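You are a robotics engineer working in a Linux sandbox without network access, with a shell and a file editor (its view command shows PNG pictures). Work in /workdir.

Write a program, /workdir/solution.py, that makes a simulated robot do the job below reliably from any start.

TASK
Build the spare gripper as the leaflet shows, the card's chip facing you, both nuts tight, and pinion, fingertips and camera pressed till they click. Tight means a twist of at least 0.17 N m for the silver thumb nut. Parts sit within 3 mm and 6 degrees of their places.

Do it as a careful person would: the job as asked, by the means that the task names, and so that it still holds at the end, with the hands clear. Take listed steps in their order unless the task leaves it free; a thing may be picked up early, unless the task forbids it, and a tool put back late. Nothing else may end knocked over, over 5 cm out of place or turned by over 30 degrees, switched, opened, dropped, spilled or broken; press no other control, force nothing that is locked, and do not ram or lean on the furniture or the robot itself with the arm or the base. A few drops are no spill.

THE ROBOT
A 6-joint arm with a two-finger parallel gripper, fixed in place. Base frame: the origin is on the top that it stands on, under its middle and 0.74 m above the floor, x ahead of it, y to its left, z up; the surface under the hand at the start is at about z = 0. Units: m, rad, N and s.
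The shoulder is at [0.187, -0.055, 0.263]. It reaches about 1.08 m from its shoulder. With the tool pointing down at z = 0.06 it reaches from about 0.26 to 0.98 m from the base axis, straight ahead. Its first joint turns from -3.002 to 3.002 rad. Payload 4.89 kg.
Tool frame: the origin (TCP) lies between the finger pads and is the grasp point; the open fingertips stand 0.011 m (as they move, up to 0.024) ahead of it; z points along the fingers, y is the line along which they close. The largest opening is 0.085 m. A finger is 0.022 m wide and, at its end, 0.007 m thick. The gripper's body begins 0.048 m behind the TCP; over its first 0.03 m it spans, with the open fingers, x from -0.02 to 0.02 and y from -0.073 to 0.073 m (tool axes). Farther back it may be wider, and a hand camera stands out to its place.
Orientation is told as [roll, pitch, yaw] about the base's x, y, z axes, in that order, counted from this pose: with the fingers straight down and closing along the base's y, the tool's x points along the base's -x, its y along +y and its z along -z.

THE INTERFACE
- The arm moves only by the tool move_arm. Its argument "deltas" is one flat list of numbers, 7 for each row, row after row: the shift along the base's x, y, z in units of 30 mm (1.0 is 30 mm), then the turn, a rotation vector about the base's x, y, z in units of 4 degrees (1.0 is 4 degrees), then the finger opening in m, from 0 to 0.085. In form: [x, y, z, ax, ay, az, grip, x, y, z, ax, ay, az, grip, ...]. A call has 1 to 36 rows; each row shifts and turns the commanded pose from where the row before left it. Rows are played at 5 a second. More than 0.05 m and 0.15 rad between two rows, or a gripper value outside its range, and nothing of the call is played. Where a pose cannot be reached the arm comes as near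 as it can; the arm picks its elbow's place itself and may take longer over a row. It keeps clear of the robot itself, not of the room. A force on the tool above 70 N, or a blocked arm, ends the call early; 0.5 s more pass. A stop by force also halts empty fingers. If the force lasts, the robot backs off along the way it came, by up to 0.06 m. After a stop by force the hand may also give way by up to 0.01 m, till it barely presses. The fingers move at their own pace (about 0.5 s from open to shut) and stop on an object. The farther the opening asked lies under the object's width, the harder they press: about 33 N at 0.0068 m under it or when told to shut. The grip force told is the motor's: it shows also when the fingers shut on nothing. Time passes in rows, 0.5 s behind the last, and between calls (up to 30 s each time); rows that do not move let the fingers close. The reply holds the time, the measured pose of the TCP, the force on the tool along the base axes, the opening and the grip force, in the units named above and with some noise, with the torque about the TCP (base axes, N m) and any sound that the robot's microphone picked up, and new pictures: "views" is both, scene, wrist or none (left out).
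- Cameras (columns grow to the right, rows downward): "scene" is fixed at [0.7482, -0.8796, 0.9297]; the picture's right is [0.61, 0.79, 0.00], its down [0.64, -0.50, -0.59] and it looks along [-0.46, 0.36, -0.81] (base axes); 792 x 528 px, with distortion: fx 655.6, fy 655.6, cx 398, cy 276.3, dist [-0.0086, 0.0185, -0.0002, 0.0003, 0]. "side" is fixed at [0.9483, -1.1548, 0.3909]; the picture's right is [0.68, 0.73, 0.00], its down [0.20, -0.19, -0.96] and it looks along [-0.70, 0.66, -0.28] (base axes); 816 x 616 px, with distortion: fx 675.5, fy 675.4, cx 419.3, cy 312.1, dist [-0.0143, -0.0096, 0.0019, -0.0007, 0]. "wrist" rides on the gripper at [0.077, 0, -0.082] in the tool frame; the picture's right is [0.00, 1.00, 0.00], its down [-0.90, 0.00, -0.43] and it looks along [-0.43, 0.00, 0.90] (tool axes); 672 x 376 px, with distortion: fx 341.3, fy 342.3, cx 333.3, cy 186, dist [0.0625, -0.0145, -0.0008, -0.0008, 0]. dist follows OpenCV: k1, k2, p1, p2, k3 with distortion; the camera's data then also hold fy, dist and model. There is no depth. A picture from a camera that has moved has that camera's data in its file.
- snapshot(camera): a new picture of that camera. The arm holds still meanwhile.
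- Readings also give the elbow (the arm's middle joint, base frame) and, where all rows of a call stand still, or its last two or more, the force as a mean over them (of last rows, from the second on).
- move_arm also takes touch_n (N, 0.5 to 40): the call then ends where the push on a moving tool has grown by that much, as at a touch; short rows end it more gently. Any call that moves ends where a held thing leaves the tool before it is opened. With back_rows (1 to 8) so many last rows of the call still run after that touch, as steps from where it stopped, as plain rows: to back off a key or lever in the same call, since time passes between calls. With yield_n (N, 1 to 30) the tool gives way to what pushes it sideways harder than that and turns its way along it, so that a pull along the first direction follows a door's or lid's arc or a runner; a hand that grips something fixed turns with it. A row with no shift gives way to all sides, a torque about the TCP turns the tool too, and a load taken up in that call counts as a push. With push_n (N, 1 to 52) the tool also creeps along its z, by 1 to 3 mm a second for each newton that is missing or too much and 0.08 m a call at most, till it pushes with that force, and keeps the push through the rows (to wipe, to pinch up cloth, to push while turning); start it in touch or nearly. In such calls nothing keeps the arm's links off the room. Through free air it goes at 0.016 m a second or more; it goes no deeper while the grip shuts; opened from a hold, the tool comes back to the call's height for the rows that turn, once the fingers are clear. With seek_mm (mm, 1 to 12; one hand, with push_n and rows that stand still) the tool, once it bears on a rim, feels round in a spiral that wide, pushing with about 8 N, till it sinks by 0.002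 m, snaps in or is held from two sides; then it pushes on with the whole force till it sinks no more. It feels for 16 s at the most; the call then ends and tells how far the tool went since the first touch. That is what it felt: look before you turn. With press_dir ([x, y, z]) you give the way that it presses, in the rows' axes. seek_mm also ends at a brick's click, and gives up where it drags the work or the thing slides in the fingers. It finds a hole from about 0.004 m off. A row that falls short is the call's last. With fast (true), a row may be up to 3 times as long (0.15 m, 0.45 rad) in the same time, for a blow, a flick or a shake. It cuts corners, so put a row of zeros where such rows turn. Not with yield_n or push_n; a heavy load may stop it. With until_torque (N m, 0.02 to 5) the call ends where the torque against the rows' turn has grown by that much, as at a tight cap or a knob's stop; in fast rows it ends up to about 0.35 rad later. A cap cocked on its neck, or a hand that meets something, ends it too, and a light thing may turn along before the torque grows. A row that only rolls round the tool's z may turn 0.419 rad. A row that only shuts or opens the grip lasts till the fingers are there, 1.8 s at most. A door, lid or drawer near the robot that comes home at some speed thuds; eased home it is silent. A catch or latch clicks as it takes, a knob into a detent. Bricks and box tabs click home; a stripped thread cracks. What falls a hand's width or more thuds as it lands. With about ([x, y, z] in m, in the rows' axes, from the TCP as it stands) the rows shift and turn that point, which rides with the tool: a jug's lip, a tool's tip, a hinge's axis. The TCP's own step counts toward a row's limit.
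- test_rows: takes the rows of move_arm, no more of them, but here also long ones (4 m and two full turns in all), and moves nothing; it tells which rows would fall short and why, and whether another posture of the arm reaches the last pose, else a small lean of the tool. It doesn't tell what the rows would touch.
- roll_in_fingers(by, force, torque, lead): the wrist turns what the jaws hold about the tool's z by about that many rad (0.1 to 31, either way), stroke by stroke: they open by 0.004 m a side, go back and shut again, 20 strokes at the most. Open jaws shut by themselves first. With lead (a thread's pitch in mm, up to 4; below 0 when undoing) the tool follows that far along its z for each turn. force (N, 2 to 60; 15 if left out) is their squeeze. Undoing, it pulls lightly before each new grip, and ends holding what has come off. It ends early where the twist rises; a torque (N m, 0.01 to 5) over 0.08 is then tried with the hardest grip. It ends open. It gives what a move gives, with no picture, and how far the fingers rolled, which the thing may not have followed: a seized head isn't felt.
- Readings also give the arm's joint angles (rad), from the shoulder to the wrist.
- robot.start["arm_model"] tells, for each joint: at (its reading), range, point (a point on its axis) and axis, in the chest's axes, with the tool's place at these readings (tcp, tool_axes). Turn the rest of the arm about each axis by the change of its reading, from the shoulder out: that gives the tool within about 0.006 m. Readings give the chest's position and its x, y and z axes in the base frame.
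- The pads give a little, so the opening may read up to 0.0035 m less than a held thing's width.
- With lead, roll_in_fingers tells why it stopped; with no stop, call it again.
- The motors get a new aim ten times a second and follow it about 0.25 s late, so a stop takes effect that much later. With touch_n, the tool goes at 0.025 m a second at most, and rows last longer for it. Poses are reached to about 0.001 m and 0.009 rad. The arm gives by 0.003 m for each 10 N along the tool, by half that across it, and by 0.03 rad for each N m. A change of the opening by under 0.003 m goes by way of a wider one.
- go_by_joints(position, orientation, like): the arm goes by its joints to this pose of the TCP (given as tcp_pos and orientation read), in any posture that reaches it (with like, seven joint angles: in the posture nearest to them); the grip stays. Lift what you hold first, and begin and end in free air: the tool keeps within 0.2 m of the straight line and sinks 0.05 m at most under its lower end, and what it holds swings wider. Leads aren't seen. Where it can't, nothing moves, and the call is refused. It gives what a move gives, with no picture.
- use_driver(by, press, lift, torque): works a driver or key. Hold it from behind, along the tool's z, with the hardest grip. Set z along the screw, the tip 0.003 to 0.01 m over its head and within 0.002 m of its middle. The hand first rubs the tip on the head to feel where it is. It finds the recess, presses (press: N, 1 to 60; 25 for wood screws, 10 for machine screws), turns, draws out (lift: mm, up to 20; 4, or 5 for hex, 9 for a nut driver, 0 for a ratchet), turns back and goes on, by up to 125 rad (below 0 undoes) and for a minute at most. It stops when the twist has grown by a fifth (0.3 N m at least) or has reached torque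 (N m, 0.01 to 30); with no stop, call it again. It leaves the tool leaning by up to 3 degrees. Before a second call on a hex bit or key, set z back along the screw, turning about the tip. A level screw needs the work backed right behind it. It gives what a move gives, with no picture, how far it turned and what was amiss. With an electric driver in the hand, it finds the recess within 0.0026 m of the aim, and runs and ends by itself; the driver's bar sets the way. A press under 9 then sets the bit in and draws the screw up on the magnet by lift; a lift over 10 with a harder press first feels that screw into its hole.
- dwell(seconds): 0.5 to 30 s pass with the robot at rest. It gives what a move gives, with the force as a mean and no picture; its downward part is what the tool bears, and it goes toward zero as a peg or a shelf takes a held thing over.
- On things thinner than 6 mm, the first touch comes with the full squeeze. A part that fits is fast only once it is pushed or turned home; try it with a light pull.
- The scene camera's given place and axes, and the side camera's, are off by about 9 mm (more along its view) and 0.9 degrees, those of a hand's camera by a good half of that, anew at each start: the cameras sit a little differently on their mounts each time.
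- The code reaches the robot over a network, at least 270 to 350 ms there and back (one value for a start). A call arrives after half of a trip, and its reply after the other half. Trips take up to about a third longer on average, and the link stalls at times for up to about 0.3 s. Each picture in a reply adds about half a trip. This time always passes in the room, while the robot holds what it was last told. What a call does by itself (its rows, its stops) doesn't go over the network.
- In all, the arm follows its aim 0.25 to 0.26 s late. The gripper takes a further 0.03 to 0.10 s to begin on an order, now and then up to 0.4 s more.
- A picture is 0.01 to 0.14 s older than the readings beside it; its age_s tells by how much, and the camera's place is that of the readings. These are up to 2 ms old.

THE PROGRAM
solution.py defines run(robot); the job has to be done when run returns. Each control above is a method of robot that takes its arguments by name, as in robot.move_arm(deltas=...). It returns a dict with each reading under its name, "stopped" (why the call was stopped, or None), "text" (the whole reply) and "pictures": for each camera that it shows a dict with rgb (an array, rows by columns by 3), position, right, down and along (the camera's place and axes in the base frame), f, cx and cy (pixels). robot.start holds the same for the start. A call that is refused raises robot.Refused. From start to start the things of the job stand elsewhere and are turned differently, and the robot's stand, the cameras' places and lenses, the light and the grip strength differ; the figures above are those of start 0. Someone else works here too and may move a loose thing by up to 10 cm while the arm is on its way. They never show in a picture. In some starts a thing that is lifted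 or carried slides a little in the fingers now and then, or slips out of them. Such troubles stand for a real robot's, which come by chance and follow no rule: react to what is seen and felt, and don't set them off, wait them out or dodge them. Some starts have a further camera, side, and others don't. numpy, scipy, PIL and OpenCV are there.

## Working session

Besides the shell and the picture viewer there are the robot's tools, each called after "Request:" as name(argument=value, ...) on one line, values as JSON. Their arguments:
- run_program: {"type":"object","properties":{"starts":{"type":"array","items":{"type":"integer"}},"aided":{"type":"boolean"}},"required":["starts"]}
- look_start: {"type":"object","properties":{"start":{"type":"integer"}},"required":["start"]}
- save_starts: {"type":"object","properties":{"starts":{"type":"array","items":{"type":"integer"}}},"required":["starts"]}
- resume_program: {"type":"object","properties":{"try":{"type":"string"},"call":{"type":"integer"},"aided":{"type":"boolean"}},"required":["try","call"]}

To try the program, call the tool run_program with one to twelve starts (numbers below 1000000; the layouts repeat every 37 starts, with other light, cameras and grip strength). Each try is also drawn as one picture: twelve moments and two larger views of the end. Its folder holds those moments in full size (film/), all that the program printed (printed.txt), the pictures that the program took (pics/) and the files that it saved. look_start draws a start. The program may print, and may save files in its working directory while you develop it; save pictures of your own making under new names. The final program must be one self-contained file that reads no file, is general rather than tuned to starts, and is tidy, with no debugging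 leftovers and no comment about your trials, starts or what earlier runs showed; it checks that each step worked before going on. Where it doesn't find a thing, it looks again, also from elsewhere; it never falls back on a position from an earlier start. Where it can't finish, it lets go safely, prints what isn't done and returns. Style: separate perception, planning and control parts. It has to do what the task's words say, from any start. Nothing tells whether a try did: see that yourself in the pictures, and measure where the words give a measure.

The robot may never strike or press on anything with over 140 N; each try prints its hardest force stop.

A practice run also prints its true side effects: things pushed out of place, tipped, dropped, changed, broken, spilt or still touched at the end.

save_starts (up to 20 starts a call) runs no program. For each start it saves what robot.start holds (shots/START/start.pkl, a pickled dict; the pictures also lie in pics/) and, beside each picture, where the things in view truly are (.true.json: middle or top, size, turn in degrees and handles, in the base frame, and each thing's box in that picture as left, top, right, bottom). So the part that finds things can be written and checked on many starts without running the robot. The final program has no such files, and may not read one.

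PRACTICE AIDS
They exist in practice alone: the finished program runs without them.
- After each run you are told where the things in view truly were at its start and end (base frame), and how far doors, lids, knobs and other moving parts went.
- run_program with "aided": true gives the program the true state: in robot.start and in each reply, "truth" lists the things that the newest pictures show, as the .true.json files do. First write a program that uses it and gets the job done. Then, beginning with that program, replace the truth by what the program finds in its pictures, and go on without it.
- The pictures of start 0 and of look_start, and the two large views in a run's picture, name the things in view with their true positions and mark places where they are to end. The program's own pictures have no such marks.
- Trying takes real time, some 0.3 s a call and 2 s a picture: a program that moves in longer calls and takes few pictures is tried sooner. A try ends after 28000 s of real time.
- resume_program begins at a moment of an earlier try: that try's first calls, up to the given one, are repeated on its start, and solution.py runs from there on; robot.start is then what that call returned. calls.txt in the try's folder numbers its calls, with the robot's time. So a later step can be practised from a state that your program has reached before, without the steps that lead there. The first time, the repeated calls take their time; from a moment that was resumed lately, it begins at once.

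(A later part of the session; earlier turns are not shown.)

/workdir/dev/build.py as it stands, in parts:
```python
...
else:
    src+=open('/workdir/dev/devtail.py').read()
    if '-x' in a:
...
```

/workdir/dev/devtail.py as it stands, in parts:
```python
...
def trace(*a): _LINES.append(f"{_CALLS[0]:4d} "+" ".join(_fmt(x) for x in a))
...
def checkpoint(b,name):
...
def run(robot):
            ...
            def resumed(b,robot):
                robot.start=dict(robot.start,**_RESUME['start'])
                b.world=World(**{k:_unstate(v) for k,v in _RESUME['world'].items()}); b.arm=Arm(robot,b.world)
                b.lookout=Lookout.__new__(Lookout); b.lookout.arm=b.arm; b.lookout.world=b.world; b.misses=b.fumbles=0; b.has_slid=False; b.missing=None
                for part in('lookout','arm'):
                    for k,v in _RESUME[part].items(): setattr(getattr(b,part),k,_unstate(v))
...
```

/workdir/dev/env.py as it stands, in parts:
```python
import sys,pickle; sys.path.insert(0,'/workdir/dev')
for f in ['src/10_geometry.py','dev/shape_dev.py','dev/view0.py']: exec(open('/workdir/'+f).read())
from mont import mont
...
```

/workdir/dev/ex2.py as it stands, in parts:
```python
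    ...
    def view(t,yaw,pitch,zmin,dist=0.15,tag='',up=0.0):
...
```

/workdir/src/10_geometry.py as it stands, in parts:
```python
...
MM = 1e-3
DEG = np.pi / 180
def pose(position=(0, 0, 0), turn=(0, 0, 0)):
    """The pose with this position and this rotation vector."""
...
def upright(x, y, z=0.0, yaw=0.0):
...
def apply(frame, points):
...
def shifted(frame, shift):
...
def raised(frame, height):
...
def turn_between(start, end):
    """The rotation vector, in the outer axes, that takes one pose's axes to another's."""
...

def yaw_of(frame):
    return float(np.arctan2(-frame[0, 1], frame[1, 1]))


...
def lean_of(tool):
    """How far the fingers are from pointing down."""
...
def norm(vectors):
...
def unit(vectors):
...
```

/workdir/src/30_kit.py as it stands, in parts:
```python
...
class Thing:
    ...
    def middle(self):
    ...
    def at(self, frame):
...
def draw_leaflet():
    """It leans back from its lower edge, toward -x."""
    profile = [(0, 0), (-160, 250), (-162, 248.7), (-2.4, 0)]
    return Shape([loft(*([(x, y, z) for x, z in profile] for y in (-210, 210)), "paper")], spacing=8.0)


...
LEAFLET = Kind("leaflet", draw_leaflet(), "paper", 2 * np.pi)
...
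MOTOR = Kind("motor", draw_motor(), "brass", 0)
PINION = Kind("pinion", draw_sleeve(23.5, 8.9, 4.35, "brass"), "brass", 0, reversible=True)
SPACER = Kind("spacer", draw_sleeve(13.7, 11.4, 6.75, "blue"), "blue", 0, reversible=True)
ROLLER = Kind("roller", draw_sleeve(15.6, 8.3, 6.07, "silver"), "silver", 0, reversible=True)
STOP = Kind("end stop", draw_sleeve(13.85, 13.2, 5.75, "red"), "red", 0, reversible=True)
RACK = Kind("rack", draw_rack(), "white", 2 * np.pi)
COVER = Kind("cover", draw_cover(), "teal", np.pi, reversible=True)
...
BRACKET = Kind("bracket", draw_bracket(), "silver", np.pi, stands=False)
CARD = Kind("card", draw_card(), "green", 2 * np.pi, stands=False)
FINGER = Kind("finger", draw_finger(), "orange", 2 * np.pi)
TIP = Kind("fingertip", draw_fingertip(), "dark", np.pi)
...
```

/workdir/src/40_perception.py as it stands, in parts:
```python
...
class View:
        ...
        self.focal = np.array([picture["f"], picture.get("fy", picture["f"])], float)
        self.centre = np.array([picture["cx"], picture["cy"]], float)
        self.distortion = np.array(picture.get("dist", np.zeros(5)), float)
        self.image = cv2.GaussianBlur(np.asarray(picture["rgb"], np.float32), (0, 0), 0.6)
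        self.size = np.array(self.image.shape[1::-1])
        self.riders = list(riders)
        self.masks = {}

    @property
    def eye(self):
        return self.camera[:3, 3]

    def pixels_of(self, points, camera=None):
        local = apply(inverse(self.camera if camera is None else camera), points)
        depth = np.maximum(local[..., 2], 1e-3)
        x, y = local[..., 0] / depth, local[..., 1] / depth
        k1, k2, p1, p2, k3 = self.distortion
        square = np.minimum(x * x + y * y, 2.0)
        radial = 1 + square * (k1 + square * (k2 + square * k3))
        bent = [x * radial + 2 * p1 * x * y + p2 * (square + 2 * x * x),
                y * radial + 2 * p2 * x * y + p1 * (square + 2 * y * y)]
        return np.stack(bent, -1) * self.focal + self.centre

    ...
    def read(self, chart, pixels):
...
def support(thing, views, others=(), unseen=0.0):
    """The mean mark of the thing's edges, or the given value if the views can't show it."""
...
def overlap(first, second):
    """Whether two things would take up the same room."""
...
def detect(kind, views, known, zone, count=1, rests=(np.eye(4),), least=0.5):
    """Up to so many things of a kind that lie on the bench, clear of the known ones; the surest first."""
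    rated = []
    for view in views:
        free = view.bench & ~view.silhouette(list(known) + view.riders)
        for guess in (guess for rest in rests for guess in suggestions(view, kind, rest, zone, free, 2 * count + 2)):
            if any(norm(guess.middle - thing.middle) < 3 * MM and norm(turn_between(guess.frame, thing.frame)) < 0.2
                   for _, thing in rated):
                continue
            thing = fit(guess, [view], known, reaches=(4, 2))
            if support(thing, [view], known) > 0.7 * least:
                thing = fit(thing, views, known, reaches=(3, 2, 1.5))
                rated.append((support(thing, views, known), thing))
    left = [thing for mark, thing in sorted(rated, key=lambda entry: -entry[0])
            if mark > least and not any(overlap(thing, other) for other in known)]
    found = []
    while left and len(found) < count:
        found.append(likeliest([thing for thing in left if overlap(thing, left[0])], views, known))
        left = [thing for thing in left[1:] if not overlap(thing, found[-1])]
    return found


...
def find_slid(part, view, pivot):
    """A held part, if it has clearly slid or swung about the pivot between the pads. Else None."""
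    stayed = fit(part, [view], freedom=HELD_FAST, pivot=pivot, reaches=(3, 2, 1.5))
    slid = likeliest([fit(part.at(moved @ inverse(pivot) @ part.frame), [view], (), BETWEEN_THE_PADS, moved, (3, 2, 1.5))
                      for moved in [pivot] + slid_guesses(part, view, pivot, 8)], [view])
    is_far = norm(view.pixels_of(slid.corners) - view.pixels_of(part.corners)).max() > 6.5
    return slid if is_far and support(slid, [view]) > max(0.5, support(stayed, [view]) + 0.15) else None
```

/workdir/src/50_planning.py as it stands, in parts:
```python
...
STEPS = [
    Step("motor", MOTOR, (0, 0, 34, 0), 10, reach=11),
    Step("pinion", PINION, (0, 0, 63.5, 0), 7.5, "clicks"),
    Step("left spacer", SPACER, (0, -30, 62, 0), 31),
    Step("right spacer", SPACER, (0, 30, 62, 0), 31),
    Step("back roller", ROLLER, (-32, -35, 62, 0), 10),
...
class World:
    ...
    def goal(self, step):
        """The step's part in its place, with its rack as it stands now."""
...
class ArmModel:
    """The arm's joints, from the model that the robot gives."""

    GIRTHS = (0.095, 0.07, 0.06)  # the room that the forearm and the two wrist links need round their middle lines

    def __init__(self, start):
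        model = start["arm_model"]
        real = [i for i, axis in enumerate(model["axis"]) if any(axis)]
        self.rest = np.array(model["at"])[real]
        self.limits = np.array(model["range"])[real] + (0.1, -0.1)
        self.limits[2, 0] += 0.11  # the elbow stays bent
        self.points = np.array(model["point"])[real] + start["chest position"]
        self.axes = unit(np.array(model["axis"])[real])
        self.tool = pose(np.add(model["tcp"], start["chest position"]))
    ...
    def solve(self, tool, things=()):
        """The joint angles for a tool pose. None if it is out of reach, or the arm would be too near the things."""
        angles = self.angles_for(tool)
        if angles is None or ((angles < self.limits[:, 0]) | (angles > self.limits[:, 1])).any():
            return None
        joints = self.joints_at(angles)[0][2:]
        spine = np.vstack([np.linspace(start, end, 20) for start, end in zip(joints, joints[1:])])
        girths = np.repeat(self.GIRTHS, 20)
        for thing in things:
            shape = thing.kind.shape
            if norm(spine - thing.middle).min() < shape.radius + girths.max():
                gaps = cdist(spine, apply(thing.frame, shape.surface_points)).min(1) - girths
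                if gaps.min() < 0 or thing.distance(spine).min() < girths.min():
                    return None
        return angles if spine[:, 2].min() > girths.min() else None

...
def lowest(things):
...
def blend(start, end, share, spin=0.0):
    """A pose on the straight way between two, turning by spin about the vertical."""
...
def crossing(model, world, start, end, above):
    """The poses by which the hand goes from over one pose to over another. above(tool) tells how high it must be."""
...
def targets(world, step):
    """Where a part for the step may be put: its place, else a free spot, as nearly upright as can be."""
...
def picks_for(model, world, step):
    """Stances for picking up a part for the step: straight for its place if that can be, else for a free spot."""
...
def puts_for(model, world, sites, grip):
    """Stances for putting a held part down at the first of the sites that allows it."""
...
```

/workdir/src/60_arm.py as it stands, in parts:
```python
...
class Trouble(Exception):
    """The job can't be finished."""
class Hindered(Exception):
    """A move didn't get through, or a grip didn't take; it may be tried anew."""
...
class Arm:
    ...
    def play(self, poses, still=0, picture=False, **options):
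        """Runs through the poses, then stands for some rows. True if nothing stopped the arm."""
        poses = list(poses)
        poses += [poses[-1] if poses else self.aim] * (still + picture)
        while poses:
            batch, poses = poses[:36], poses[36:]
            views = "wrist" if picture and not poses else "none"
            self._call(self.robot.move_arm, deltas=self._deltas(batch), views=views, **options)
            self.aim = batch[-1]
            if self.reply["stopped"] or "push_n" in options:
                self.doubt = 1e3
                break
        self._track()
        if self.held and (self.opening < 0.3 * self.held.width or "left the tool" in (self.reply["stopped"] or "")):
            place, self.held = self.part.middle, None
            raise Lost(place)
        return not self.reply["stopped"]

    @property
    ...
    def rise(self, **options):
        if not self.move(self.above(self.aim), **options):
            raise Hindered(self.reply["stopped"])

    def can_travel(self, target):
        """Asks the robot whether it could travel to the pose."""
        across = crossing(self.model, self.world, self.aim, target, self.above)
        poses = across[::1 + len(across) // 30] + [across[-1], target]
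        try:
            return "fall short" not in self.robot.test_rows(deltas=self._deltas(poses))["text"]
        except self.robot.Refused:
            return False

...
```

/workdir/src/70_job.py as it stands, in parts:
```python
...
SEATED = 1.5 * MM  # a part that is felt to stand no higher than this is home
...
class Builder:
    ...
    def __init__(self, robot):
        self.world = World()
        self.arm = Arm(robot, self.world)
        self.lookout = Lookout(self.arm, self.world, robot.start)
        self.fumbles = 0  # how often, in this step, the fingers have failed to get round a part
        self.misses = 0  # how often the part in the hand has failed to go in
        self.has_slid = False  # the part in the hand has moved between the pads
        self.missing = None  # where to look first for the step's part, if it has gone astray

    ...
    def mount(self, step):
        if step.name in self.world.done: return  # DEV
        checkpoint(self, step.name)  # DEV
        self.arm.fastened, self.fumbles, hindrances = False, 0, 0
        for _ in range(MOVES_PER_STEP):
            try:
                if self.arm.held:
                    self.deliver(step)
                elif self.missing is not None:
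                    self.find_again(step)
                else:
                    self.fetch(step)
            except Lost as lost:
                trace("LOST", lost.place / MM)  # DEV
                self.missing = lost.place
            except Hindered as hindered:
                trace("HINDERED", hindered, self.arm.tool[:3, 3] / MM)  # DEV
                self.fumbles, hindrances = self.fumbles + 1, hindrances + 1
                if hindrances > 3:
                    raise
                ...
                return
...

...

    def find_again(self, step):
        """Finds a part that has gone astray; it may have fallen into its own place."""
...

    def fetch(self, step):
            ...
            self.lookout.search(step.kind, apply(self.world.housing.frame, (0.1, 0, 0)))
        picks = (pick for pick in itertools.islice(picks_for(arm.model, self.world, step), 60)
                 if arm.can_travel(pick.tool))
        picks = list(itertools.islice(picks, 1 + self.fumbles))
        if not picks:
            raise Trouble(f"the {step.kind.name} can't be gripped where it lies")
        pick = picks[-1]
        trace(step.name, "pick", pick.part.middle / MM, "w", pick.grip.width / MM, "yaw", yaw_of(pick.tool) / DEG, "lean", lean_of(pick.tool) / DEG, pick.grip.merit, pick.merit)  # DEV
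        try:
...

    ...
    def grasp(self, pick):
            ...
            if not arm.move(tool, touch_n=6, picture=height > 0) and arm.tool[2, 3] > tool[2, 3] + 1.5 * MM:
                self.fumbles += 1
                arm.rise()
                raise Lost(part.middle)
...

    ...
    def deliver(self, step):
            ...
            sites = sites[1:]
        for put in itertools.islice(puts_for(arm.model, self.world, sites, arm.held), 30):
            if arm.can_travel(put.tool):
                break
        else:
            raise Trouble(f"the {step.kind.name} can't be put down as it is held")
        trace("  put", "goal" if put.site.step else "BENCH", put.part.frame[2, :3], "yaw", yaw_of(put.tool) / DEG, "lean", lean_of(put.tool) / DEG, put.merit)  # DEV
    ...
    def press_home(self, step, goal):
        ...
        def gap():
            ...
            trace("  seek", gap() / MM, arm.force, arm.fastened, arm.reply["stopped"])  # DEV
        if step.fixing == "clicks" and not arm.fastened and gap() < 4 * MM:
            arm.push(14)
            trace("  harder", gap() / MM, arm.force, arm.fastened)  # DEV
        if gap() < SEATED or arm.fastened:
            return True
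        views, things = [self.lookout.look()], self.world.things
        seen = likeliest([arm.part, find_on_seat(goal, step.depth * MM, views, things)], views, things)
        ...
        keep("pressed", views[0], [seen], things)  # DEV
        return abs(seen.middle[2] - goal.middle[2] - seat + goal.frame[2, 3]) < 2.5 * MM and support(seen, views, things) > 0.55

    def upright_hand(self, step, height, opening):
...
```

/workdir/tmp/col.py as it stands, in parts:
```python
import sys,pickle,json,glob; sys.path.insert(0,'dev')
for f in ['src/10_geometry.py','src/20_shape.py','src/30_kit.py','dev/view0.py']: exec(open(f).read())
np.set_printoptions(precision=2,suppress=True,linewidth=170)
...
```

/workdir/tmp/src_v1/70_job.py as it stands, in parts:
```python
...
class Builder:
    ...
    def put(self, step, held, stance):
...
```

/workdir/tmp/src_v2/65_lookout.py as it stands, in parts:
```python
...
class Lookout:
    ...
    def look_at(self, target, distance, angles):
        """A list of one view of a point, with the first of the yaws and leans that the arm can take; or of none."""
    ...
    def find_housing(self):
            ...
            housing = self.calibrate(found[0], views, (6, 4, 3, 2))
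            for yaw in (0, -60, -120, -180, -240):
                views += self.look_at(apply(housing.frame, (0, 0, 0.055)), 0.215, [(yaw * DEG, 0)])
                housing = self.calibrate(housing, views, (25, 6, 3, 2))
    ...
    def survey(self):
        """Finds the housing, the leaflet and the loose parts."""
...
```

```bash
cd /workdir
python3 - <<'EOF'
import re
def sub(f,a,b,n=1):
    s=open(f).read(); assert s.count(a)>=1,(f,a); open(f,'w').write(s.replace(a,b)) if n==0 else open(f,'w').write(s.replace(a,b,n))
sub('src/30_kit.py',"profile = [(0, 0), (-160, 250), (-162, 248.7), (-2.4, 0)]","profile = [(0, 0), (-150.5, 260.7), (-152.6, 259.5), (-2.8, 0)]")
sub('src/30_kit.py',"for y in (-210, 210)","for y in (-211, 211)")
sub('src/40_perception.py',"if mark > least and not any(overlap(thing, other) for other in known)]","if mark > least and not any(overlap(thing, other) for other in known if other.kind is not LEAFLET)]")
sub('src/40_perception.py',"""    is_far = norm(view.pixels_of(slid.corners) - view.pixels_of(part.corners)).max() > 6.5
    return slid if is_far and support(slid, [view]) > max(0.5, support(stayed, [view]) + 0.15) else None""",
"""    way = norm(view.pixels_of(slid.corners) - view.pixels_of(part.corners)).max()
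    mark = support(slid, [view])
    gain = mark - support(stayed, [view])
    has_swung = part.kind.shape.high[2] > 0.04 and norm((slid.frame - part.frame)[:2, 3]) > 1.5 * MM and gain > 0.06
    return slid if (mark > 0.5 and way > 6.5 and gain > 0.15) or (mark > 0.7 and has_swung) else None""")
sub('src/50_planning.py',"""middle lines
""","""middle lines
    REARMOST = -0.105  # the least x of those lines: the robot stands with its back to a wall
""")
sub('src/50_planning.py',"return angles if spine[:, 2].min() > girths.min() else None","return angles if spine[:, 2].min() > girths.min() and spine[:, 0].min() > self.REARMOST else None")
sub('src/65_lookout.py',"""            for yaw in (0, -60, -120, -180, -240):
                views += self.look_at(apply(housing.frame, (0, 0, 0.055)), 0.215, [(yaw * DEG, 0)])""",
"""            for yaw, aside in ((0, -0.07), (0, 0.07), (-60, 0), (-120, 0), (-180, 0.05), (-240, 0)):
                views += self.look_at(apply(housing.frame, (0, aside, 0.055)), 0.215, [(yaw * DEG, 0)])""")
sub('src/60_arm.py',"""        \"\"\"Asks the robot whether it could travel to the pose.\"\"\"
        across = crossing(self.model, self.world, self.aim, target, self.above)
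        poses = across[::1 + len(across) // 30] + [across[-1], target]
""","""        \"\"\"Asks the robot whether it could travel to the pose, and rise again a little nearer to its base.\"\"\"
        across = crossing(self.model, self.world, self.aim, target, self.above)
        down = [blend(across[-1], target, share) for share in np.linspace(0, 1, 9)]
        inward = -5 * MM * unit(target[:3, 3] * (1, 1, 0))
        poses = across[::1 + len(across) // 16] + down + [shifted(tool, inward) for tool in down[::-1]]
""")
sub('src/60_arm.py',"""            if self.reply["stopped"] or "push_n" in options:""","""            if self.stop or "push_n" in options:""")
sub('src/60_arm.py',"""or "left the tool" in (self.reply["stopped"] or "")):""","""or "left the tool" in self.stop):""")
sub('src/60_arm.py',"""        return not self.reply["stopped"]
""","""        return not self.stop
""")
sub('src/60_arm.py',"""Hindered(self.reply["stopped"])""","""Hindered(self.stop)""",0)
sub('src/60_arm.py',"""in (self.reply["stopped"] or "")""","""in self.stop""",0)
sub('src/60_arm.py',"""    @property
    def part(self):""","""    @property
    def stop(self):
        \"\"\"Why the last call ended early, if it did.\"\"\"
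        return self.reply["stopped"] or ("a pose was out of reach" if "out of reach" in self.reply["text"] else "")

    @property
    def part(self):""")
sub('src/10_geometry.py',"""def yaw_of(frame):""","""def alike(first, second, way, turn):
    return norm(first[:3, 3] - second[:3, 3]) < way and norm(turn_between(first, second)) < turn


def yaw_of(frame):""")
f='src/70_job.py'
sub(f,"self.fumbles = 0  # how often, in this step, the fingers have failed to get round a part","self.tried = []  # the tool poses at which, in this step, the fingers have gone for a part")
sub(f,"self.arm.fastened, self.fumbles, hindrances = False, 0, 0","self.arm.fastened, self.tried, hindrances = False, [], 0")
sub(f,"self.fumbles, hindrances = self.fumbles + 1, hindrances + 1","hindrances += 1")
sub(f,"""        picks = (pick for pick in itertools.islice(picks_for(arm.model, self.world, step), 60)
                 if arm.can_travel(pick.tool))
        picks = list(itertools.islice(picks, 1 + self.fumbles))
        if not picks:
            raise Trouble(f"the {step.kind.name} can't be gripped where it lies")
        pick = picks[-1]
""","""        pick = (self.first_in_reach(picks_for(arm.model, self.world, step), self.tried)
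                or self.first_in_reach(picks_for(arm.model, self.world, step)))
        if pick is None:
            raise Trouble(f"the {step.kind.name} can't be gripped where it lies")
        self.tried.append(pick.tool)
""")
sub(f,"""    def find_again(self, step):""","""    def first_in_reach(self, stances, shunned=()):
        \"\"\"The first of the stances that the arm can travel to, and that is like none of the shunned poses; or None.\"\"\"
        shunned = list(shunned)
        for stance in itertools.islice(stances, 600):
            if not any(alike(stance.tool, tool, 12 * MM, 7 * DEG) for tool in shunned):
                if self.arm.can_travel(stance.tool):
                    return stance
                shunned.append(stance.tool)
        return None

    def find_again(self, step):""")
sub(f,"                self.fumbles += 1\n","")
sub(f,"            self.fumbles += 1\n","")
sub(f,"""        for put in itertools.islice(puts_for(arm.model, self.world, sites, arm.held), 30):
            if arm.can_travel(put.tool):
                break
        else:
            raise""","""        put = self.first_in_reach(puts_for(arm.model, self.world, sites, arm.held))
        if put is None:
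            raise""")
sub(f,"""        if gap() < SEATED or arm.fastened:
            return True
""","""        if -2 * SEATED < gap() < SEATED or arm.fastened:
            return True
""")
sub(f,"""if step.fixing == "clicks" and not arm.fastened and gap() < 4 * MM:""","""if step.fixing == "clicks" and not arm.fastened and abs(gap()) < 4 * MM:""")
sub(f,"""        return abs(seen.middle[2] - goal.middle[2] - seat + goal.frame[2, 3]) < 2.5 * MM and support(seen, views, things) > 0.55
""","""        seated_middle = goal.middle + (0, 0, seat - goal.frame[2, 3])
        return norm(seen.middle - seated_middle) < 2.5 * MM and support(seen, views, things) > 0.55
""")
sub('dev/devtail.py',"b.misses=b.fumbles=0;","b.misses=0; b.tried=[];")
EOF
python3 dev/build.py dev && python3 dev/undefined.py; cat dev/surveytest.py; cat dev/ex_slip.py | head -40
```

```text
undefined []
unused ['ANYHOW', '_SHOW', '__getattr__', '_b64']
exec(open('dev/env2.py').read())
for run in ('018_start0','015_start6','015_start5','015_start9','015_start10'):
    hv=kept(run,'housing'); sv=kept(run,'survey'); t0=time.time()
    L=Lookout.__new__(Lookout); w=L.world=World(hv[0].things[0])
    w.scenery=find_leaflet(sv[:1],w.housing); l0=w.scenery
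    w.housing=L.calibrate(w.housing,hv+sv,(6,4,3,2,1.5,1.5))
    w.scenery=find_leaflet(sv,w.housing); ok=L.find_parts(sv)
    print(run,ok,len(w.loose),[(l.frame[:2,3]*1000,round(yaw_of(l.frame)/DEG)) for l in l0+w.scenery],round(time.time()-t0),' '.join(f"{t.kind.name[:4]}{support(t,sv,w.things):.2f}" for t in w.loose))
    tr=truth(int(run.split('start')[1]))
    print('  err',[(t.kind.name[:4],round(min([norm((t.middle-u.middle)[:2]) for u in w.loose if u.kind is t.kind]+[1])*1000,1)) for t in tr if min([norm((t.middle-u.middle)[:2]) for u in w.loose if u.kind is t.kind]+[1])>0.0015], chip_is_opposite([t for t in w.loose if t.kind is CARD][0],sv,w.things))
def experiment(b):
    NAMES={'gear motor':MOTOR,'teal cover plate':COVER,'blue spacer':SPACER,'steel roller':ROLLER,'red end stop':STOP,'toothed rack':RACK,'orange finger':FINGER,'green circuit card':CARD,'camera bracket':BRACKET,'brass pinion':PINION,'rubber fingertip':TIP}
    arm=b.arm; tr=arm.robot.start['truth']
    if isinstance(tr,dict): tr=tr.get('things',tr)
    things=[Thing(NAMES[t['name']],upright(*t['centre'][:2],t['foot_top_z'][0],t['yaw']*DEG)) for t in tr if t['name'] in NAMES]
    housing=Thing(HOUSING,upright(0.27,-0.49))
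    todo=[t for t in things if t.kind not in(CARD,BRACKET) and t.middle[0]>0.225 and 0.38<norm(t.middle[:2])<0.92]
    arm.travel(tool_pose((0.35,-0.5,0.34),-80*DEG),0.34)
    for part in (todo*3)[:18]:
        g=[g for g in GRIPS[part.kind] if tilt_of(g.tool)<0.01]
        st=sorted([s for x in g for s in stances(arm.model,part,x,[6*MM],[t for t in things if t is not part]+[housing],8*MM)],key=lambda s:-s.merit)
        if not st or getattr(part,'gone',0): continue
        s=st[0]; arm.grip=s.opening
        arm.travel(raised(s.tool,0.03),0.16); arm.move(s.tool,touch_n=8); arm.set_grip(0.0); z0=arm.tool[2,3]
        if arm.opening<s.grip.width-3*MM:
            trace('EMPTY',part.kind.name); part.gone=1; arm.set_grip(s.opening); continue
        t0=arm.reply['time']; ok=True
        over=raised(s.tool,0); over[:3,3]=(0.27,-0.49,0.165); up=raised(s.tool,0.165-s.tool[2,3])
        for tag,target in (('lift',up),('carry',over),('lower',raised(over,-0.01)),('back',up),('down',raised(s.tool,0.012))):
            arm.move(target)
            if arm.reply['stopped'] or arm.opening<s.grip.width-3*MM:
                trace('SLIP',part.kind.name,tag,arm.reply['time']-t0,arm.tool[:3,3]*1000,arm.opening*1000); ok=False; break
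        if not ok:
            part.gone=1; arm.play([],still=5,views='both'); continue
        arm.move(raised(s.tool,-0.003),touch_n=2); arm.push(3)
        trace('CARRIED',part.kind.name,(arm.tool[2,3]-z0)*1000); arm.set_grip(s.opening); arm.move(raised(arm.aim,0.04))
```

```bash
cd /workdir && cat > dev/ex_plan.py <<'EOF'
_NAMES={'gear motor':MOTOR,'teal cover plate':COVER,'blue spacer':SPACER,'steel roller':ROLLER,'red end stop':STOP,'toothed rack':RACK,'orange finger':FINGER,'green circuit card':CARD,'camera bracket':BRACKET,'brass pinion':PINION,'rubber fingertip':TIP}
def experiment(b):
    arm,w=b.arm,b.world; tr=arm.robot.start['truth']
    if isinstance(tr,dict): tr=tr.get('things',tr)
    true=[Thing(_NAMES[t['name']],upright(*t['centre'][:2],t['foot_top_z'][0],t['yaw']*DEG)) for t in tr if t['name'] in _NAMES]
    b.lookout.survey(); checkpoint(b,'motor')
    errs=[(t.kind.name,min([norm((t.middle-u.middle)[:2]) for u in w.loose if u.kind is t.kind]+[1])/MM) for t in true]
    trace('ERR',[f"{n}{e:.1f}" for n,e in errs if e>1.5])
    out=[]
    for step in STEPS:
        for hop in range(4):
            t0=_time.process_time(); c0=_CALLS[0]; arm.held=None
            if not any(t.kind is step.kind for t in w.loose): out.append(step.name+':ABSENT'); break
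            pick=b.first_in_reach(picks_for(arm.model,w,step))
            if pick is None: out.append(step.name+':NOPICK'); w.loose.remove([t for t in w.loose if t.kind is step.kind][0]); break
            w.loose.remove(pick.site.part); arm.held=pick.grip
            put=b.first_in_reach(puts_for(arm.model,w,list(targets(w,step)),pick.grip))
            if put is None: out.append(step.name+':NOPUT'); break
            n=_CALLS[0]-c0; dt=_time.process_time()-t0
            if lean_of(pick.tool)>24*DEG or n>6 or dt>12 or not put.site.step or pick.merit<0.2 or pick.grip.merit<0.25:
                out.append(f"{step.name}:w{pick.grip.width/MM:.0f},y{yaw_of(pick.tool)/DEG:.0f},l{lean_of(pick.tool)/DEG:.0f},g{pick.grip.merit:.2f},m{pick.merit:.2f},n{n},{dt:.0f}s{'' if put.site.step else ',BENCH'}")
            if put.site.step: break
            w.loose.append(put.part.at(raised(put.part.frame,-lowest([put.part]))))
        w.done.append(step.name)
    arm.held=None
    trace('PLAN',out)
EOF
python3 dev/build.py dev -x dev/ex_plan.py
```

```text
(no output)
```

Request:
run_program(starts=[7,17,29,15,16,19], aided=true)

```text
start 7: the program ran to its end; ended at 243 s after 72 calls; force stops 0; side effects: none; picture: runs/022_start7/film.png
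truly, at the start (base frame, m): gear motor middle [0.448, -0.579, 0.019], turned 72.0 degrees; teal cover plate middle [0.316, -0.661, 0.004], turned 83.0 degrees; blue spacer middle [0.465, -0.809, 0.006], turned 90.0 degrees; steel roller middle [0.286, -0.742, 0.005], turned 54.0 degrees; red end stop middle [0.352, -0.269, 0.007], turned 85.0 degrees; toothed rack middle [0.232, -0.753, 0.016], turned 87.0 degrees; orange finger middle [0.355, -0.362, 0.037], turned 90.0 degrees; blue spacer middle [0.326, -0.895, 0.006], turned 60.0 degrees; steel roller middle [0.259, -0.924, 0.005], turned 112.0 degrees; red end stop middle [0.423, -0.103, 0.007], turned 57.0 degrees; toothed rack middle [0.188, -0.782, 0.016], turned 94.0 degrees; orange finger middle [0.279, -0.221, 0.037], turned 118.0 degrees; green circuit card middle [0.174, -0.272, 0.031], turned 83.0 degrees; camera bracket middle [0.181, -0.198, 0.045], turned 83.0 degrees; brass pinion middle [0.417, -0.695, 0.005], turned 102.0 degrees; rubber fingertip middle [0.313, -0.307, 0.012], turned 127.0 degrees
truly, at the end (base frame, m): gear motor middle [0.448, -0.579, 0.019], turned 72.0 degrees; teal cover plate middle [0.316, -0.661, 0.004], turned 83.0 degrees; blue spacer middle [0.465, -0.809, 0.006], turned 90.0 degrees; steel roller middle [0.286, -0.742, 0.005], turned 54.0 degrees; red end stop middle [0.352, -0.269, 0.007], turned 85.0 degrees; toothed rack middle [0.232, -0.753, 0.016], turned 87.0 degrees; orange finger middle [0.355, -0.362, 0.037], turned 90.0 degrees; blue spacer middle [0.326, -0.895, 0.006], turned 60.0 degrees; steel roller middle [0.259, -0.924, 0.005], turned 112.0 degrees; red end stop middle [0.423, -0.103, 0.007], turned 57.0 degrees; toothed rack middle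 [0.188, -0.782, 0.016], turned 94.0 degrees; orange finger middle [0.279, -0.221, 0.037], turned 118.0 degrees; green circuit card middle [0.174, -0.272, 0.031], turned 83.0 degrees; camera bracket middle [0.181, -0.198, 0.045], turned 83.0 degrees; brass pinion middle [0.417, -0.695, 0.005], turned 102.0 degrees; rubber fingertip middle [0.313, -0.307, 0.012], turned 127.0 degrees

start 17: the program ran to its end; ended at 244 s after 75 calls; force stops 0; side effects: none; picture: runs/022_start17/film.png
truly, at the start (base frame, m): gear motor middle [0.367, -0.591, 0.018], turned 107.0 degrees; teal cover plate middle [0.348, -0.686, 0.004], turned 116.0 degrees; blue spacer middle [0.469, -0.794, 0.006], turned 102.0 degrees; steel roller middle [0.273, -0.813, 0.004], turned 121.0 degrees; red end stop middle [0.387, -0.265, 0.007], turned 115.0 degrees; toothed rack middle [0.243, -0.695, 0.015], turned 79.0 degrees; orange finger middle [0.234, -0.372, 0.036], turned 94.0 degrees; blue spacer middle [0.299, -0.869, 0.006], turned 85.0 degrees; steel roller middle [0.305, -0.922, 0.004], turned 65.0 degrees; red end stop middle [0.445, -0.219, 0.007], turned 127.0 degrees; toothed rack middle [0.099, -0.738, 0.015], turned 80.0 degrees; orange finger middle [0.286, -0.241, 0.036], turned 98.0 degrees; green circuit card middle [0.169, -0.266, 0.031], turned 92.0 degrees; camera bracket middle [0.166, -0.191, 0.044], turned 92.0 degrees; brass pinion middle [0.315, -0.771, 0.004], turned 81.0 degrees; rubber fingertip middle [0.248, -0.311, 0.012], turned 65.0 degrees
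truly, at the end (base frame, m): gear motor middle [0.367, -0.591, 0.018], turned 107.0 degrees; teal cover plate middle [0.348, -0.686, 0.004], turned 116.0 degrees; blue spacer middle [0.469, -0.794, 0.006], turned 102.0 degrees; steel roller middle [0.273, -0.813, 0.004], turned 121.0 degrees; red end stop middle [0.387, -0.265, 0.007], turned 115.0 degrees; toothed rack middle [0.243, -0.695, 0.015], turned 79.0 degrees; orange finger middle [0.234, -0.372, 0.036], turned 94.0 degrees; blue spacer middle [0.299, -0.869, 0.006], turned 85.0 degrees; steel roller middle [0.305, -0.922, 0.004], turned 65.0 degrees; red end stop middle [0.445, -0.219, 0.007], turned 127.0 degrees; toothed rack middle [0.099, -0.738, 0.015], turned 80.0 degrees; orange finger middle [0.286, -0.241, 0.036], turned 98.0 degrees; green circuit card middle [0.169, -0.266, 0.031], turned 92.0 degrees; camera bracket middle [0.166, -0.191, 0.044], turned 92.0 degrees; brass pinion middle [0.315, -0.771, 0.004], turned 81.0 degrees; rubber fingertip middle [0.248, -0.311, 0.012], turned 65.0 degrees

start 29: the program ran to its end; ended at 251 s after 73 calls; force stops 0; side effects: none; picture: runs/022_start29/film.png
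truly, at the start (base frame, m): gear motor middle [0.412, -0.592, 0.019], turned 107.0 degrees; teal cover plate middle [0.346, -0.693, 0.004], turned 95.0 degrees; blue spacer middle [0.423, -0.736, 0.006], turned 88.0 degrees; steel roller middle [0.387, -0.773, 0.005], turned 111.0 degrees; red end stop middle [0.408, -0.19, 0.007], turned 122.0 degrees; toothed rack middle [0.246, -0.775, 0.016], turned 84.0 degrees; orange finger middle [0.354, -0.422, 0.037], turned 113.0 degrees; blue spacer middle [0.429, -0.9, 0.006], turned 64.0 degrees; steel roller middle [0.313, -0.788, 0.005], turned 123.0 degrees; red end stop middle [0.347, -0.054, 0.007], turned 91.0 degrees; toothed rack middle [0.176, -0.746, 0.016], turned 97.0 degrees; orange finger middle [0.353, -0.372, 0.037], turned 63.0 degrees; green circuit card middle [0.196, -0.314, 0.031], turned 101.0 degrees; camera bracket middle [0.181, -0.24, 0.045], turned 101.0 degrees; brass pinion middle [0.437, -0.687, 0.005], turned 120.0 degrees; rubber fingertip middle [0.265, -0.314, 0.012], turned 64.0 degrees
truly, at the end (base frame, m): gear motor middle [0.412, -0.592, 0.019], turned 107.0 degrees; teal cover plate middle [0.346, -0.693, 0.004], turned 95.0 degrees; blue spacer middle [0.423, -0.736, 0.006], turned 88.0 degrees; steel roller middle [0.387, -0.773, 0.005], turned 111.0 degrees; red end stop middle [0.408, -0.19, 0.007], turned 122.0 degrees; toothed rack middle [0.246, -0.775, 0.016], turned 84.0 degrees; orange finger middle [0.354, -0.422, 0.037], turned 113.0 degrees; blue spacer middle [0.429, -0.9, 0.006], turned 64.0 degrees; steel roller middle [0.313, -0.788, 0.005], turned 123.0 degrees; red end stop middle [0.347, -0.054, 0.007], turned 91.0 degrees; toothed rack middle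 [0.176, -0.746, 0.016], turned 97.0 degrees; orange finger middle [0.353, -0.372, 0.037], turned 63.0 degrees; green circuit card middle [0.196, -0.314, 0.031], turned 101.0 degrees; camera bracket middle [0.181, -0.24, 0.045], turned 101.0 degrees; brass pinion middle [0.437, -0.687, 0.005], turned 120.0 degrees; rubber fingertip middle [0.265, -0.314, 0.012], turned 64.0 degrees

start 15: the program ran to its end; ended at 272 s after 83 calls; force stops 0; side effects: none; picture: runs/022_start15/film.png
truly, at the start (base frame, m): gear motor middle [0.384, -0.619, 0.019], turned 89.0 degrees; teal cover plate middle [0.319, -0.69, 0.004], turned 97.0 degrees; blue spacer middle [0.33, -0.859, 0.006], turned 52.0 degrees; steel roller middle [0.293, -0.867, 0.005], turned 53.0 degrees; red end stop middle [0.441, -0.185, 0.007], turned 71.0 degrees; toothed rack middle [0.237, -0.73, 0.016], turned 85.0 degrees; orange finger middle [0.265, -0.373, 0.037], turned 125.0 degrees; blue spacer middle [0.29, -0.779, 0.006], turned 113.0 degrees; steel roller middle [0.252, -0.865, 0.005], turned 83.0 degrees; red end stop middle [0.325, -0.09, 0.007], turned 108.0 degrees; toothed rack middle [0.167, -0.678, 0.016], turned 99.0 degrees; orange finger middle [0.259, -0.294, 0.037], turned 78.0 degrees; green circuit card middle [0.196, -0.268, 0.031], turned 109.0 degrees; camera bracket middle [0.171, -0.197, 0.045], turned 109.0 degrees; brass pinion middle [0.449, -0.635, 0.005], turned 79.0 degrees; rubber fingertip middle [0.45, -0.397, 0.012], turned 75.0 degrees
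truly, at the end (base frame, m): gear motor middle [0.384, -0.619, 0.019], turned 89.0 degrees; teal cover plate middle [0.319, -0.69, 0.004], turned 97.0 degrees; blue spacer middle [0.33, -0.859, 0.006], turned 52.0 degrees; steel roller middle [0.293, -0.867, 0.005], turned 53.0 degrees; red end stop middle [0.441, -0.185, 0.007], turned 71.0 degrees; toothed rack middle [0.237, -0.73, 0.016], turned 85.0 degrees; orange finger middle [0.265, -0.373, 0.037], turned 125.0 degrees; blue spacer middle [0.29, -0.779, 0.006], turned 113.0 degrees; steel roller middle [0.252, -0.865, 0.005], turned 83.0 degrees; red end stop middle [0.325, -0.09, 0.007], turned 108.0 degrees; toothed rack middle [0.167, -0.678, 0.016], turned 99.0 degrees; orange finger middle [0.259, -0.294, 0.037], turned 78.0 degrees; green circuit card middle [0.196, -0.268, 0.031], turned 109.0 degrees; camera bracket middle [0.171, -0.197, 0.045], turned 109.0 degrees; brass pinion middle [0.449, -0.635, 0.005], turned 79.0 degrees; rubber fingertip middle [0.45, -0.397, 0.012], turned 75.0 degrees

start 16: the program ran to its end; ended at 241 s after 73 calls; force stops 0; side effects: none; picture: runs/022_start16/film.png
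truly, at the start (base frame, m): gear motor middle [0.426, -0.536, 0.019], turned 65.0 degrees; teal cover plate middle [0.344, -0.687, 0.004], turned 108.0 degrees; blue spacer middle [0.425, -0.683, 0.006], turned 94.0 degrees; steel roller middle [0.369, -0.822, 0.005], turned 73.0 degrees; red end stop middle [0.328, -0.106, 0.007], turned 55.0 degrees; toothed rack middle [0.243, -0.794, 0.016], turned 98.0 degrees; orange finger middle [0.251, -0.296, 0.037], turned 119.0 degrees; blue spacer middle [0.353, -0.883, 0.006], turned 107.0 degrees; steel roller middle [0.474, -0.799, 0.005], turned 98.0 degrees; red end stop middle [0.442, -0.084, 0.007], turned 109.0 degrees; toothed rack middle [0.182, -0.791, 0.016], turned 91.0 degrees; orange finger middle [0.297, -0.256, 0.037], turned 90.0 degrees; green circuit card middle [0.18, -0.253, 0.031], turned 87.0 degrees; camera bracket middle [0.183, -0.178, 0.045], turned 87.0 degrees; brass pinion middle [0.417, -0.608, 0.005], turned 83.0 degrees; rubber fingertip middle [0.472, -0.417, 0.012], turned 109.0 degrees
truly, at the end (base frame, m): gear motor middle [0.426, -0.536, 0.019], turned 65.0 degrees; teal cover plate middle [0.344, -0.687, 0.004], turned 108.0 degrees; blue spacer middle [0.425, -0.683, 0.006], turned 94.0 degrees; steel roller middle [0.369, -0.822, 0.005], turned 73.0 degrees; red end stop middle [0.328, -0.106, 0.007], turned 55.0 degrees; toothed rack middle [0.243, -0.794, 0.016], turned 98.0 degrees; orange finger middle [0.251, -0.296, 0.037], turned 119.0 degrees; blue spacer middle [0.353, -0.883, 0.006], turned 107.0 degrees; steel roller middle [0.474, -0.799, 0.005], turned 98.0 degrees; red end stop middle [0.442, -0.084, 0.007], turned 109.0 degrees; toothed rack middle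 [0.182, -0.791, 0.016], turned 91.0 degrees; orange finger middle [0.297, -0.256, 0.037], turned 90.0 degrees; green circuit card middle [0.18, -0.253, 0.031], turned 87.0 degrees; camera bracket middle [0.183, -0.178, 0.045], turned 87.0 degrees; brass pinion middle [0.417, -0.608, 0.005], turned 83.0 degrees; rubber fingertip middle [0.472, -0.417, 0.012], turned 109.0 degrees

start 19: the program ran to its end; ended at 233 s after 72 calls; force stops 0; side effects: none; picture: runs/022_start19/film.png
truly, at the start (base frame, m): gear motor middle [0.394, -0.672, 0.019], turned 124.0 degrees; teal cover plate middle [0.32, -0.697, 0.004], turned 107.0 degrees; blue spacer middle [0.441, -0.803, 0.006], turned 124.0 degrees; steel roller middle [0.421, -0.746, 0.005], turned 103.0 degrees; red end stop middle [0.402, -0.23, 0.007], turned 98.0 degrees; toothed rack middle [0.232, -0.695, 0.016], turned 93.0 degrees; orange finger middle [0.198, -0.396, 0.037], turned 82.0 degrees; blue spacer middle [0.36, -0.8, 0.006], turned 85.0 degrees; steel roller middle [0.313, -0.841, 0.005], turned 102.0 degrees; red end stop middle [0.463, -0.088, 0.007], turned 56.0 degrees; toothed rack middle [0.176, -0.749, 0.016], turned 90.0 degrees; orange finger middle [0.297, -0.343, 0.037], turned 69.0 degrees; green circuit card middle [0.198, -0.255, 0.031], turned 83.0 degrees; camera bracket middle [0.205, -0.18, 0.045], turned 83.0 degrees; brass pinion middle [0.473, -0.702, 0.005], turned 93.0 degrees; rubber fingertip middle [0.462, -0.455, 0.012], turned 127.0 degrees
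truly, at the end (base frame, m): gear motor middle [0.394, -0.672, 0.019], turned 124.0 degrees; teal cover plate middle [0.32, -0.697, 0.004], turned 107.0 degrees; blue spacer middle [0.441, -0.803, 0.006], turned 124.0 degrees; steel roller middle [0.421, -0.746, 0.005], turned 103.0 degrees; red end stop middle [0.402, -0.23, 0.007], turned 98.0 degrees; toothed rack middle [0.232, -0.695, 0.016], turned 93.0 degrees; orange finger middle [0.198, -0.396, 0.037], turned 82.0 degrees; blue spacer middle [0.36, -0.8, 0.006], turned 85.0 degrees; steel roller middle [0.313, -0.841, 0.005], turned 102.0 degrees; red end stop middle [0.463, -0.088, 0.007], turned 56.0 degrees; toothed rack middle [0.176, -0.749, 0.016], turned 90.0 degrees; orange finger middle [0.297, -0.343, 0.037], turned 69.0 degrees; green circuit card middle [0.198, -0.255, 0.031], turned 83.0 degrees; camera bracket middle [0.205, -0.18, 0.045], turned 83.0 degrees; brass pinion middle [0.473, -0.702, 0.005], turned 93.0 degrees; rubber fingertip middle [0.462, -0.455, 0.012], turned 127.0 degrees
```

```bash
cd /workdir; for d in runs/022_*; do echo $d; grep -v '^ *[0-9]* *>' $d/trace.txt | cut -c1-700; done
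```

```text
runs/022_start15
  14 housing [269.8 -489.6 -0.00] 1.34 [0.78 0.77 0.79 0.79 0.80 0.83 0.77]
  31 survey [269.8 -489.6] 0.37 21 [cove0.90 hold0.85 card0.21 brac0.79 fing0.83 fing0.83 moto0.78 pini0.71 spac0.93 spac0.92 end 0.91 end 0.89 came0.71 fing0.77 fing0.75 rack0.86 rack0.84 thum0.79 thum0.75 roll0.80 roll0.80 leaf0.49]
  31 ERR [card2.5]
  83 PLAN [bracket:NOPICK]
  83 real time 545.29 cpu 186.87 rss 459
runs/022_start16
  14 housing [270.3 -489.8 -0.00] -0.46 [0.77 0.75 0.77 0.73 0.78 0.79 0.76]
  31 survey [270.3 -489.8] 0.11 21 [cove0.90 hold0.77 card0.05 brac0.68 fing0.86 fing0.81 moto0.74 pini0.78 spac0.93 spac0.92 end 0.94 end 0.92 came0.75 fing0.74 fing0.65 rack0.82 rack0.77 thum0.83 thum0.78 roll0.85 roll0.82 leaf0.58]
  31 ERR []
  73 PLAN [bracket:w28,y-2,l31,g0.80,m0.48,n4,4s]
  73 real time 515.11 cpu 162.60 rss 459
runs/022_start17
  14 housing [269.7 -490.1 -0.00] -2.03 [0.76 0.76 0.79 0.75 0.80 0.80 0.79]
  31 survey [269.7 -490.1] 0.05 21 [cove0.92 hold0.75 card0.25 brac0.71 fing0.83 fing0.79 moto0.77 pini0.70 spac0.95 spac0.93 end 0.95 end 0.94 came0.76 fing0.79 fing0.73 rack0.80 rack0.70 thum0.84 thum0.83 roll0.82 roll0.76 leaf0.56]
  31 ERR []
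  75 PLAN [bracket:w28,y2,l31,g0.80,m0.48,n4,4s]
  75 real time 471.96 cpu 159.41 rss 457
runs/022_start19
  14 housing [269.7 -489.8 -0.00] 0.19 [0.74 0.70 0.71 0.67 0.74 0.73 0.72]
  31 survey [269.8 -489.8] 0.19 21 [cove0.86 hold0.80 card0.05 brac0.64 fing0.73 fing0.64 moto0.73 pini0.74 spac0.92 spac0.85 end 0.88 end 0.88 came0.63 fing0.70 fing0.64 rack0.73 rack0.71 thum0.74 thum0.67 roll0.71 roll0.70 leaf0.46]
  31 ERR []
  72 PLAN []
  72 real time 472.33 cpu 152.46 rss 457
runs/022_start29
  14 housing [270.5 -489.9 0.00] 2.23 [0.79 0.73 0.75 0.74 0.78 0.76 0.76]
  31 survey [270.5 -489.8] 0.30 21 [cove0.89 hold0.75 card0.02 brac0.75 fing0.83 fing0.79 moto0.78 pini0.74 spac0.93 spac0.92 end 0.93 end 0.92 came0.69 fing0.74 fing0.71 rack0.78 rack0.74 thum0.82 thum0.73 roll0.74 roll0.72 leaf0.49]
  31 ERR [card2.5]
  73 PLAN [right spacer:w14,y-75,l20,g0.65,m0.50,n2,13s camera:w39,y5,l30,g0.78,m0.48,n4,4s]
  73 real time 521.75 cpu 166.85 rss 460
runs/022_start7
  14 housing [269.0 -490.2 0.00] 2.60 [0.79 0.77 0.77 0.75 0.81 0.78 0.78]
  31 survey [269.0 -490.2] 1.51 21 [cove0.93 hold0.78 card0.26 brac0.69 fing0.81 fing0.78 moto0.78 pini0.71 spac0.96 spac0.95 end 0.95 end 0.94 came0.68 fing0.77 fing0.74 rack0.86 rack0.78 thum0.77 thum0.73 roll0.80 roll0.75 leaf0.61]
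  31 ERR []
  72 PLAN [right rack:w12,y4,l30,g0.48,m0.21,n2,3s]
  72 real time 484.70 cpu 163.72 rss 460
```

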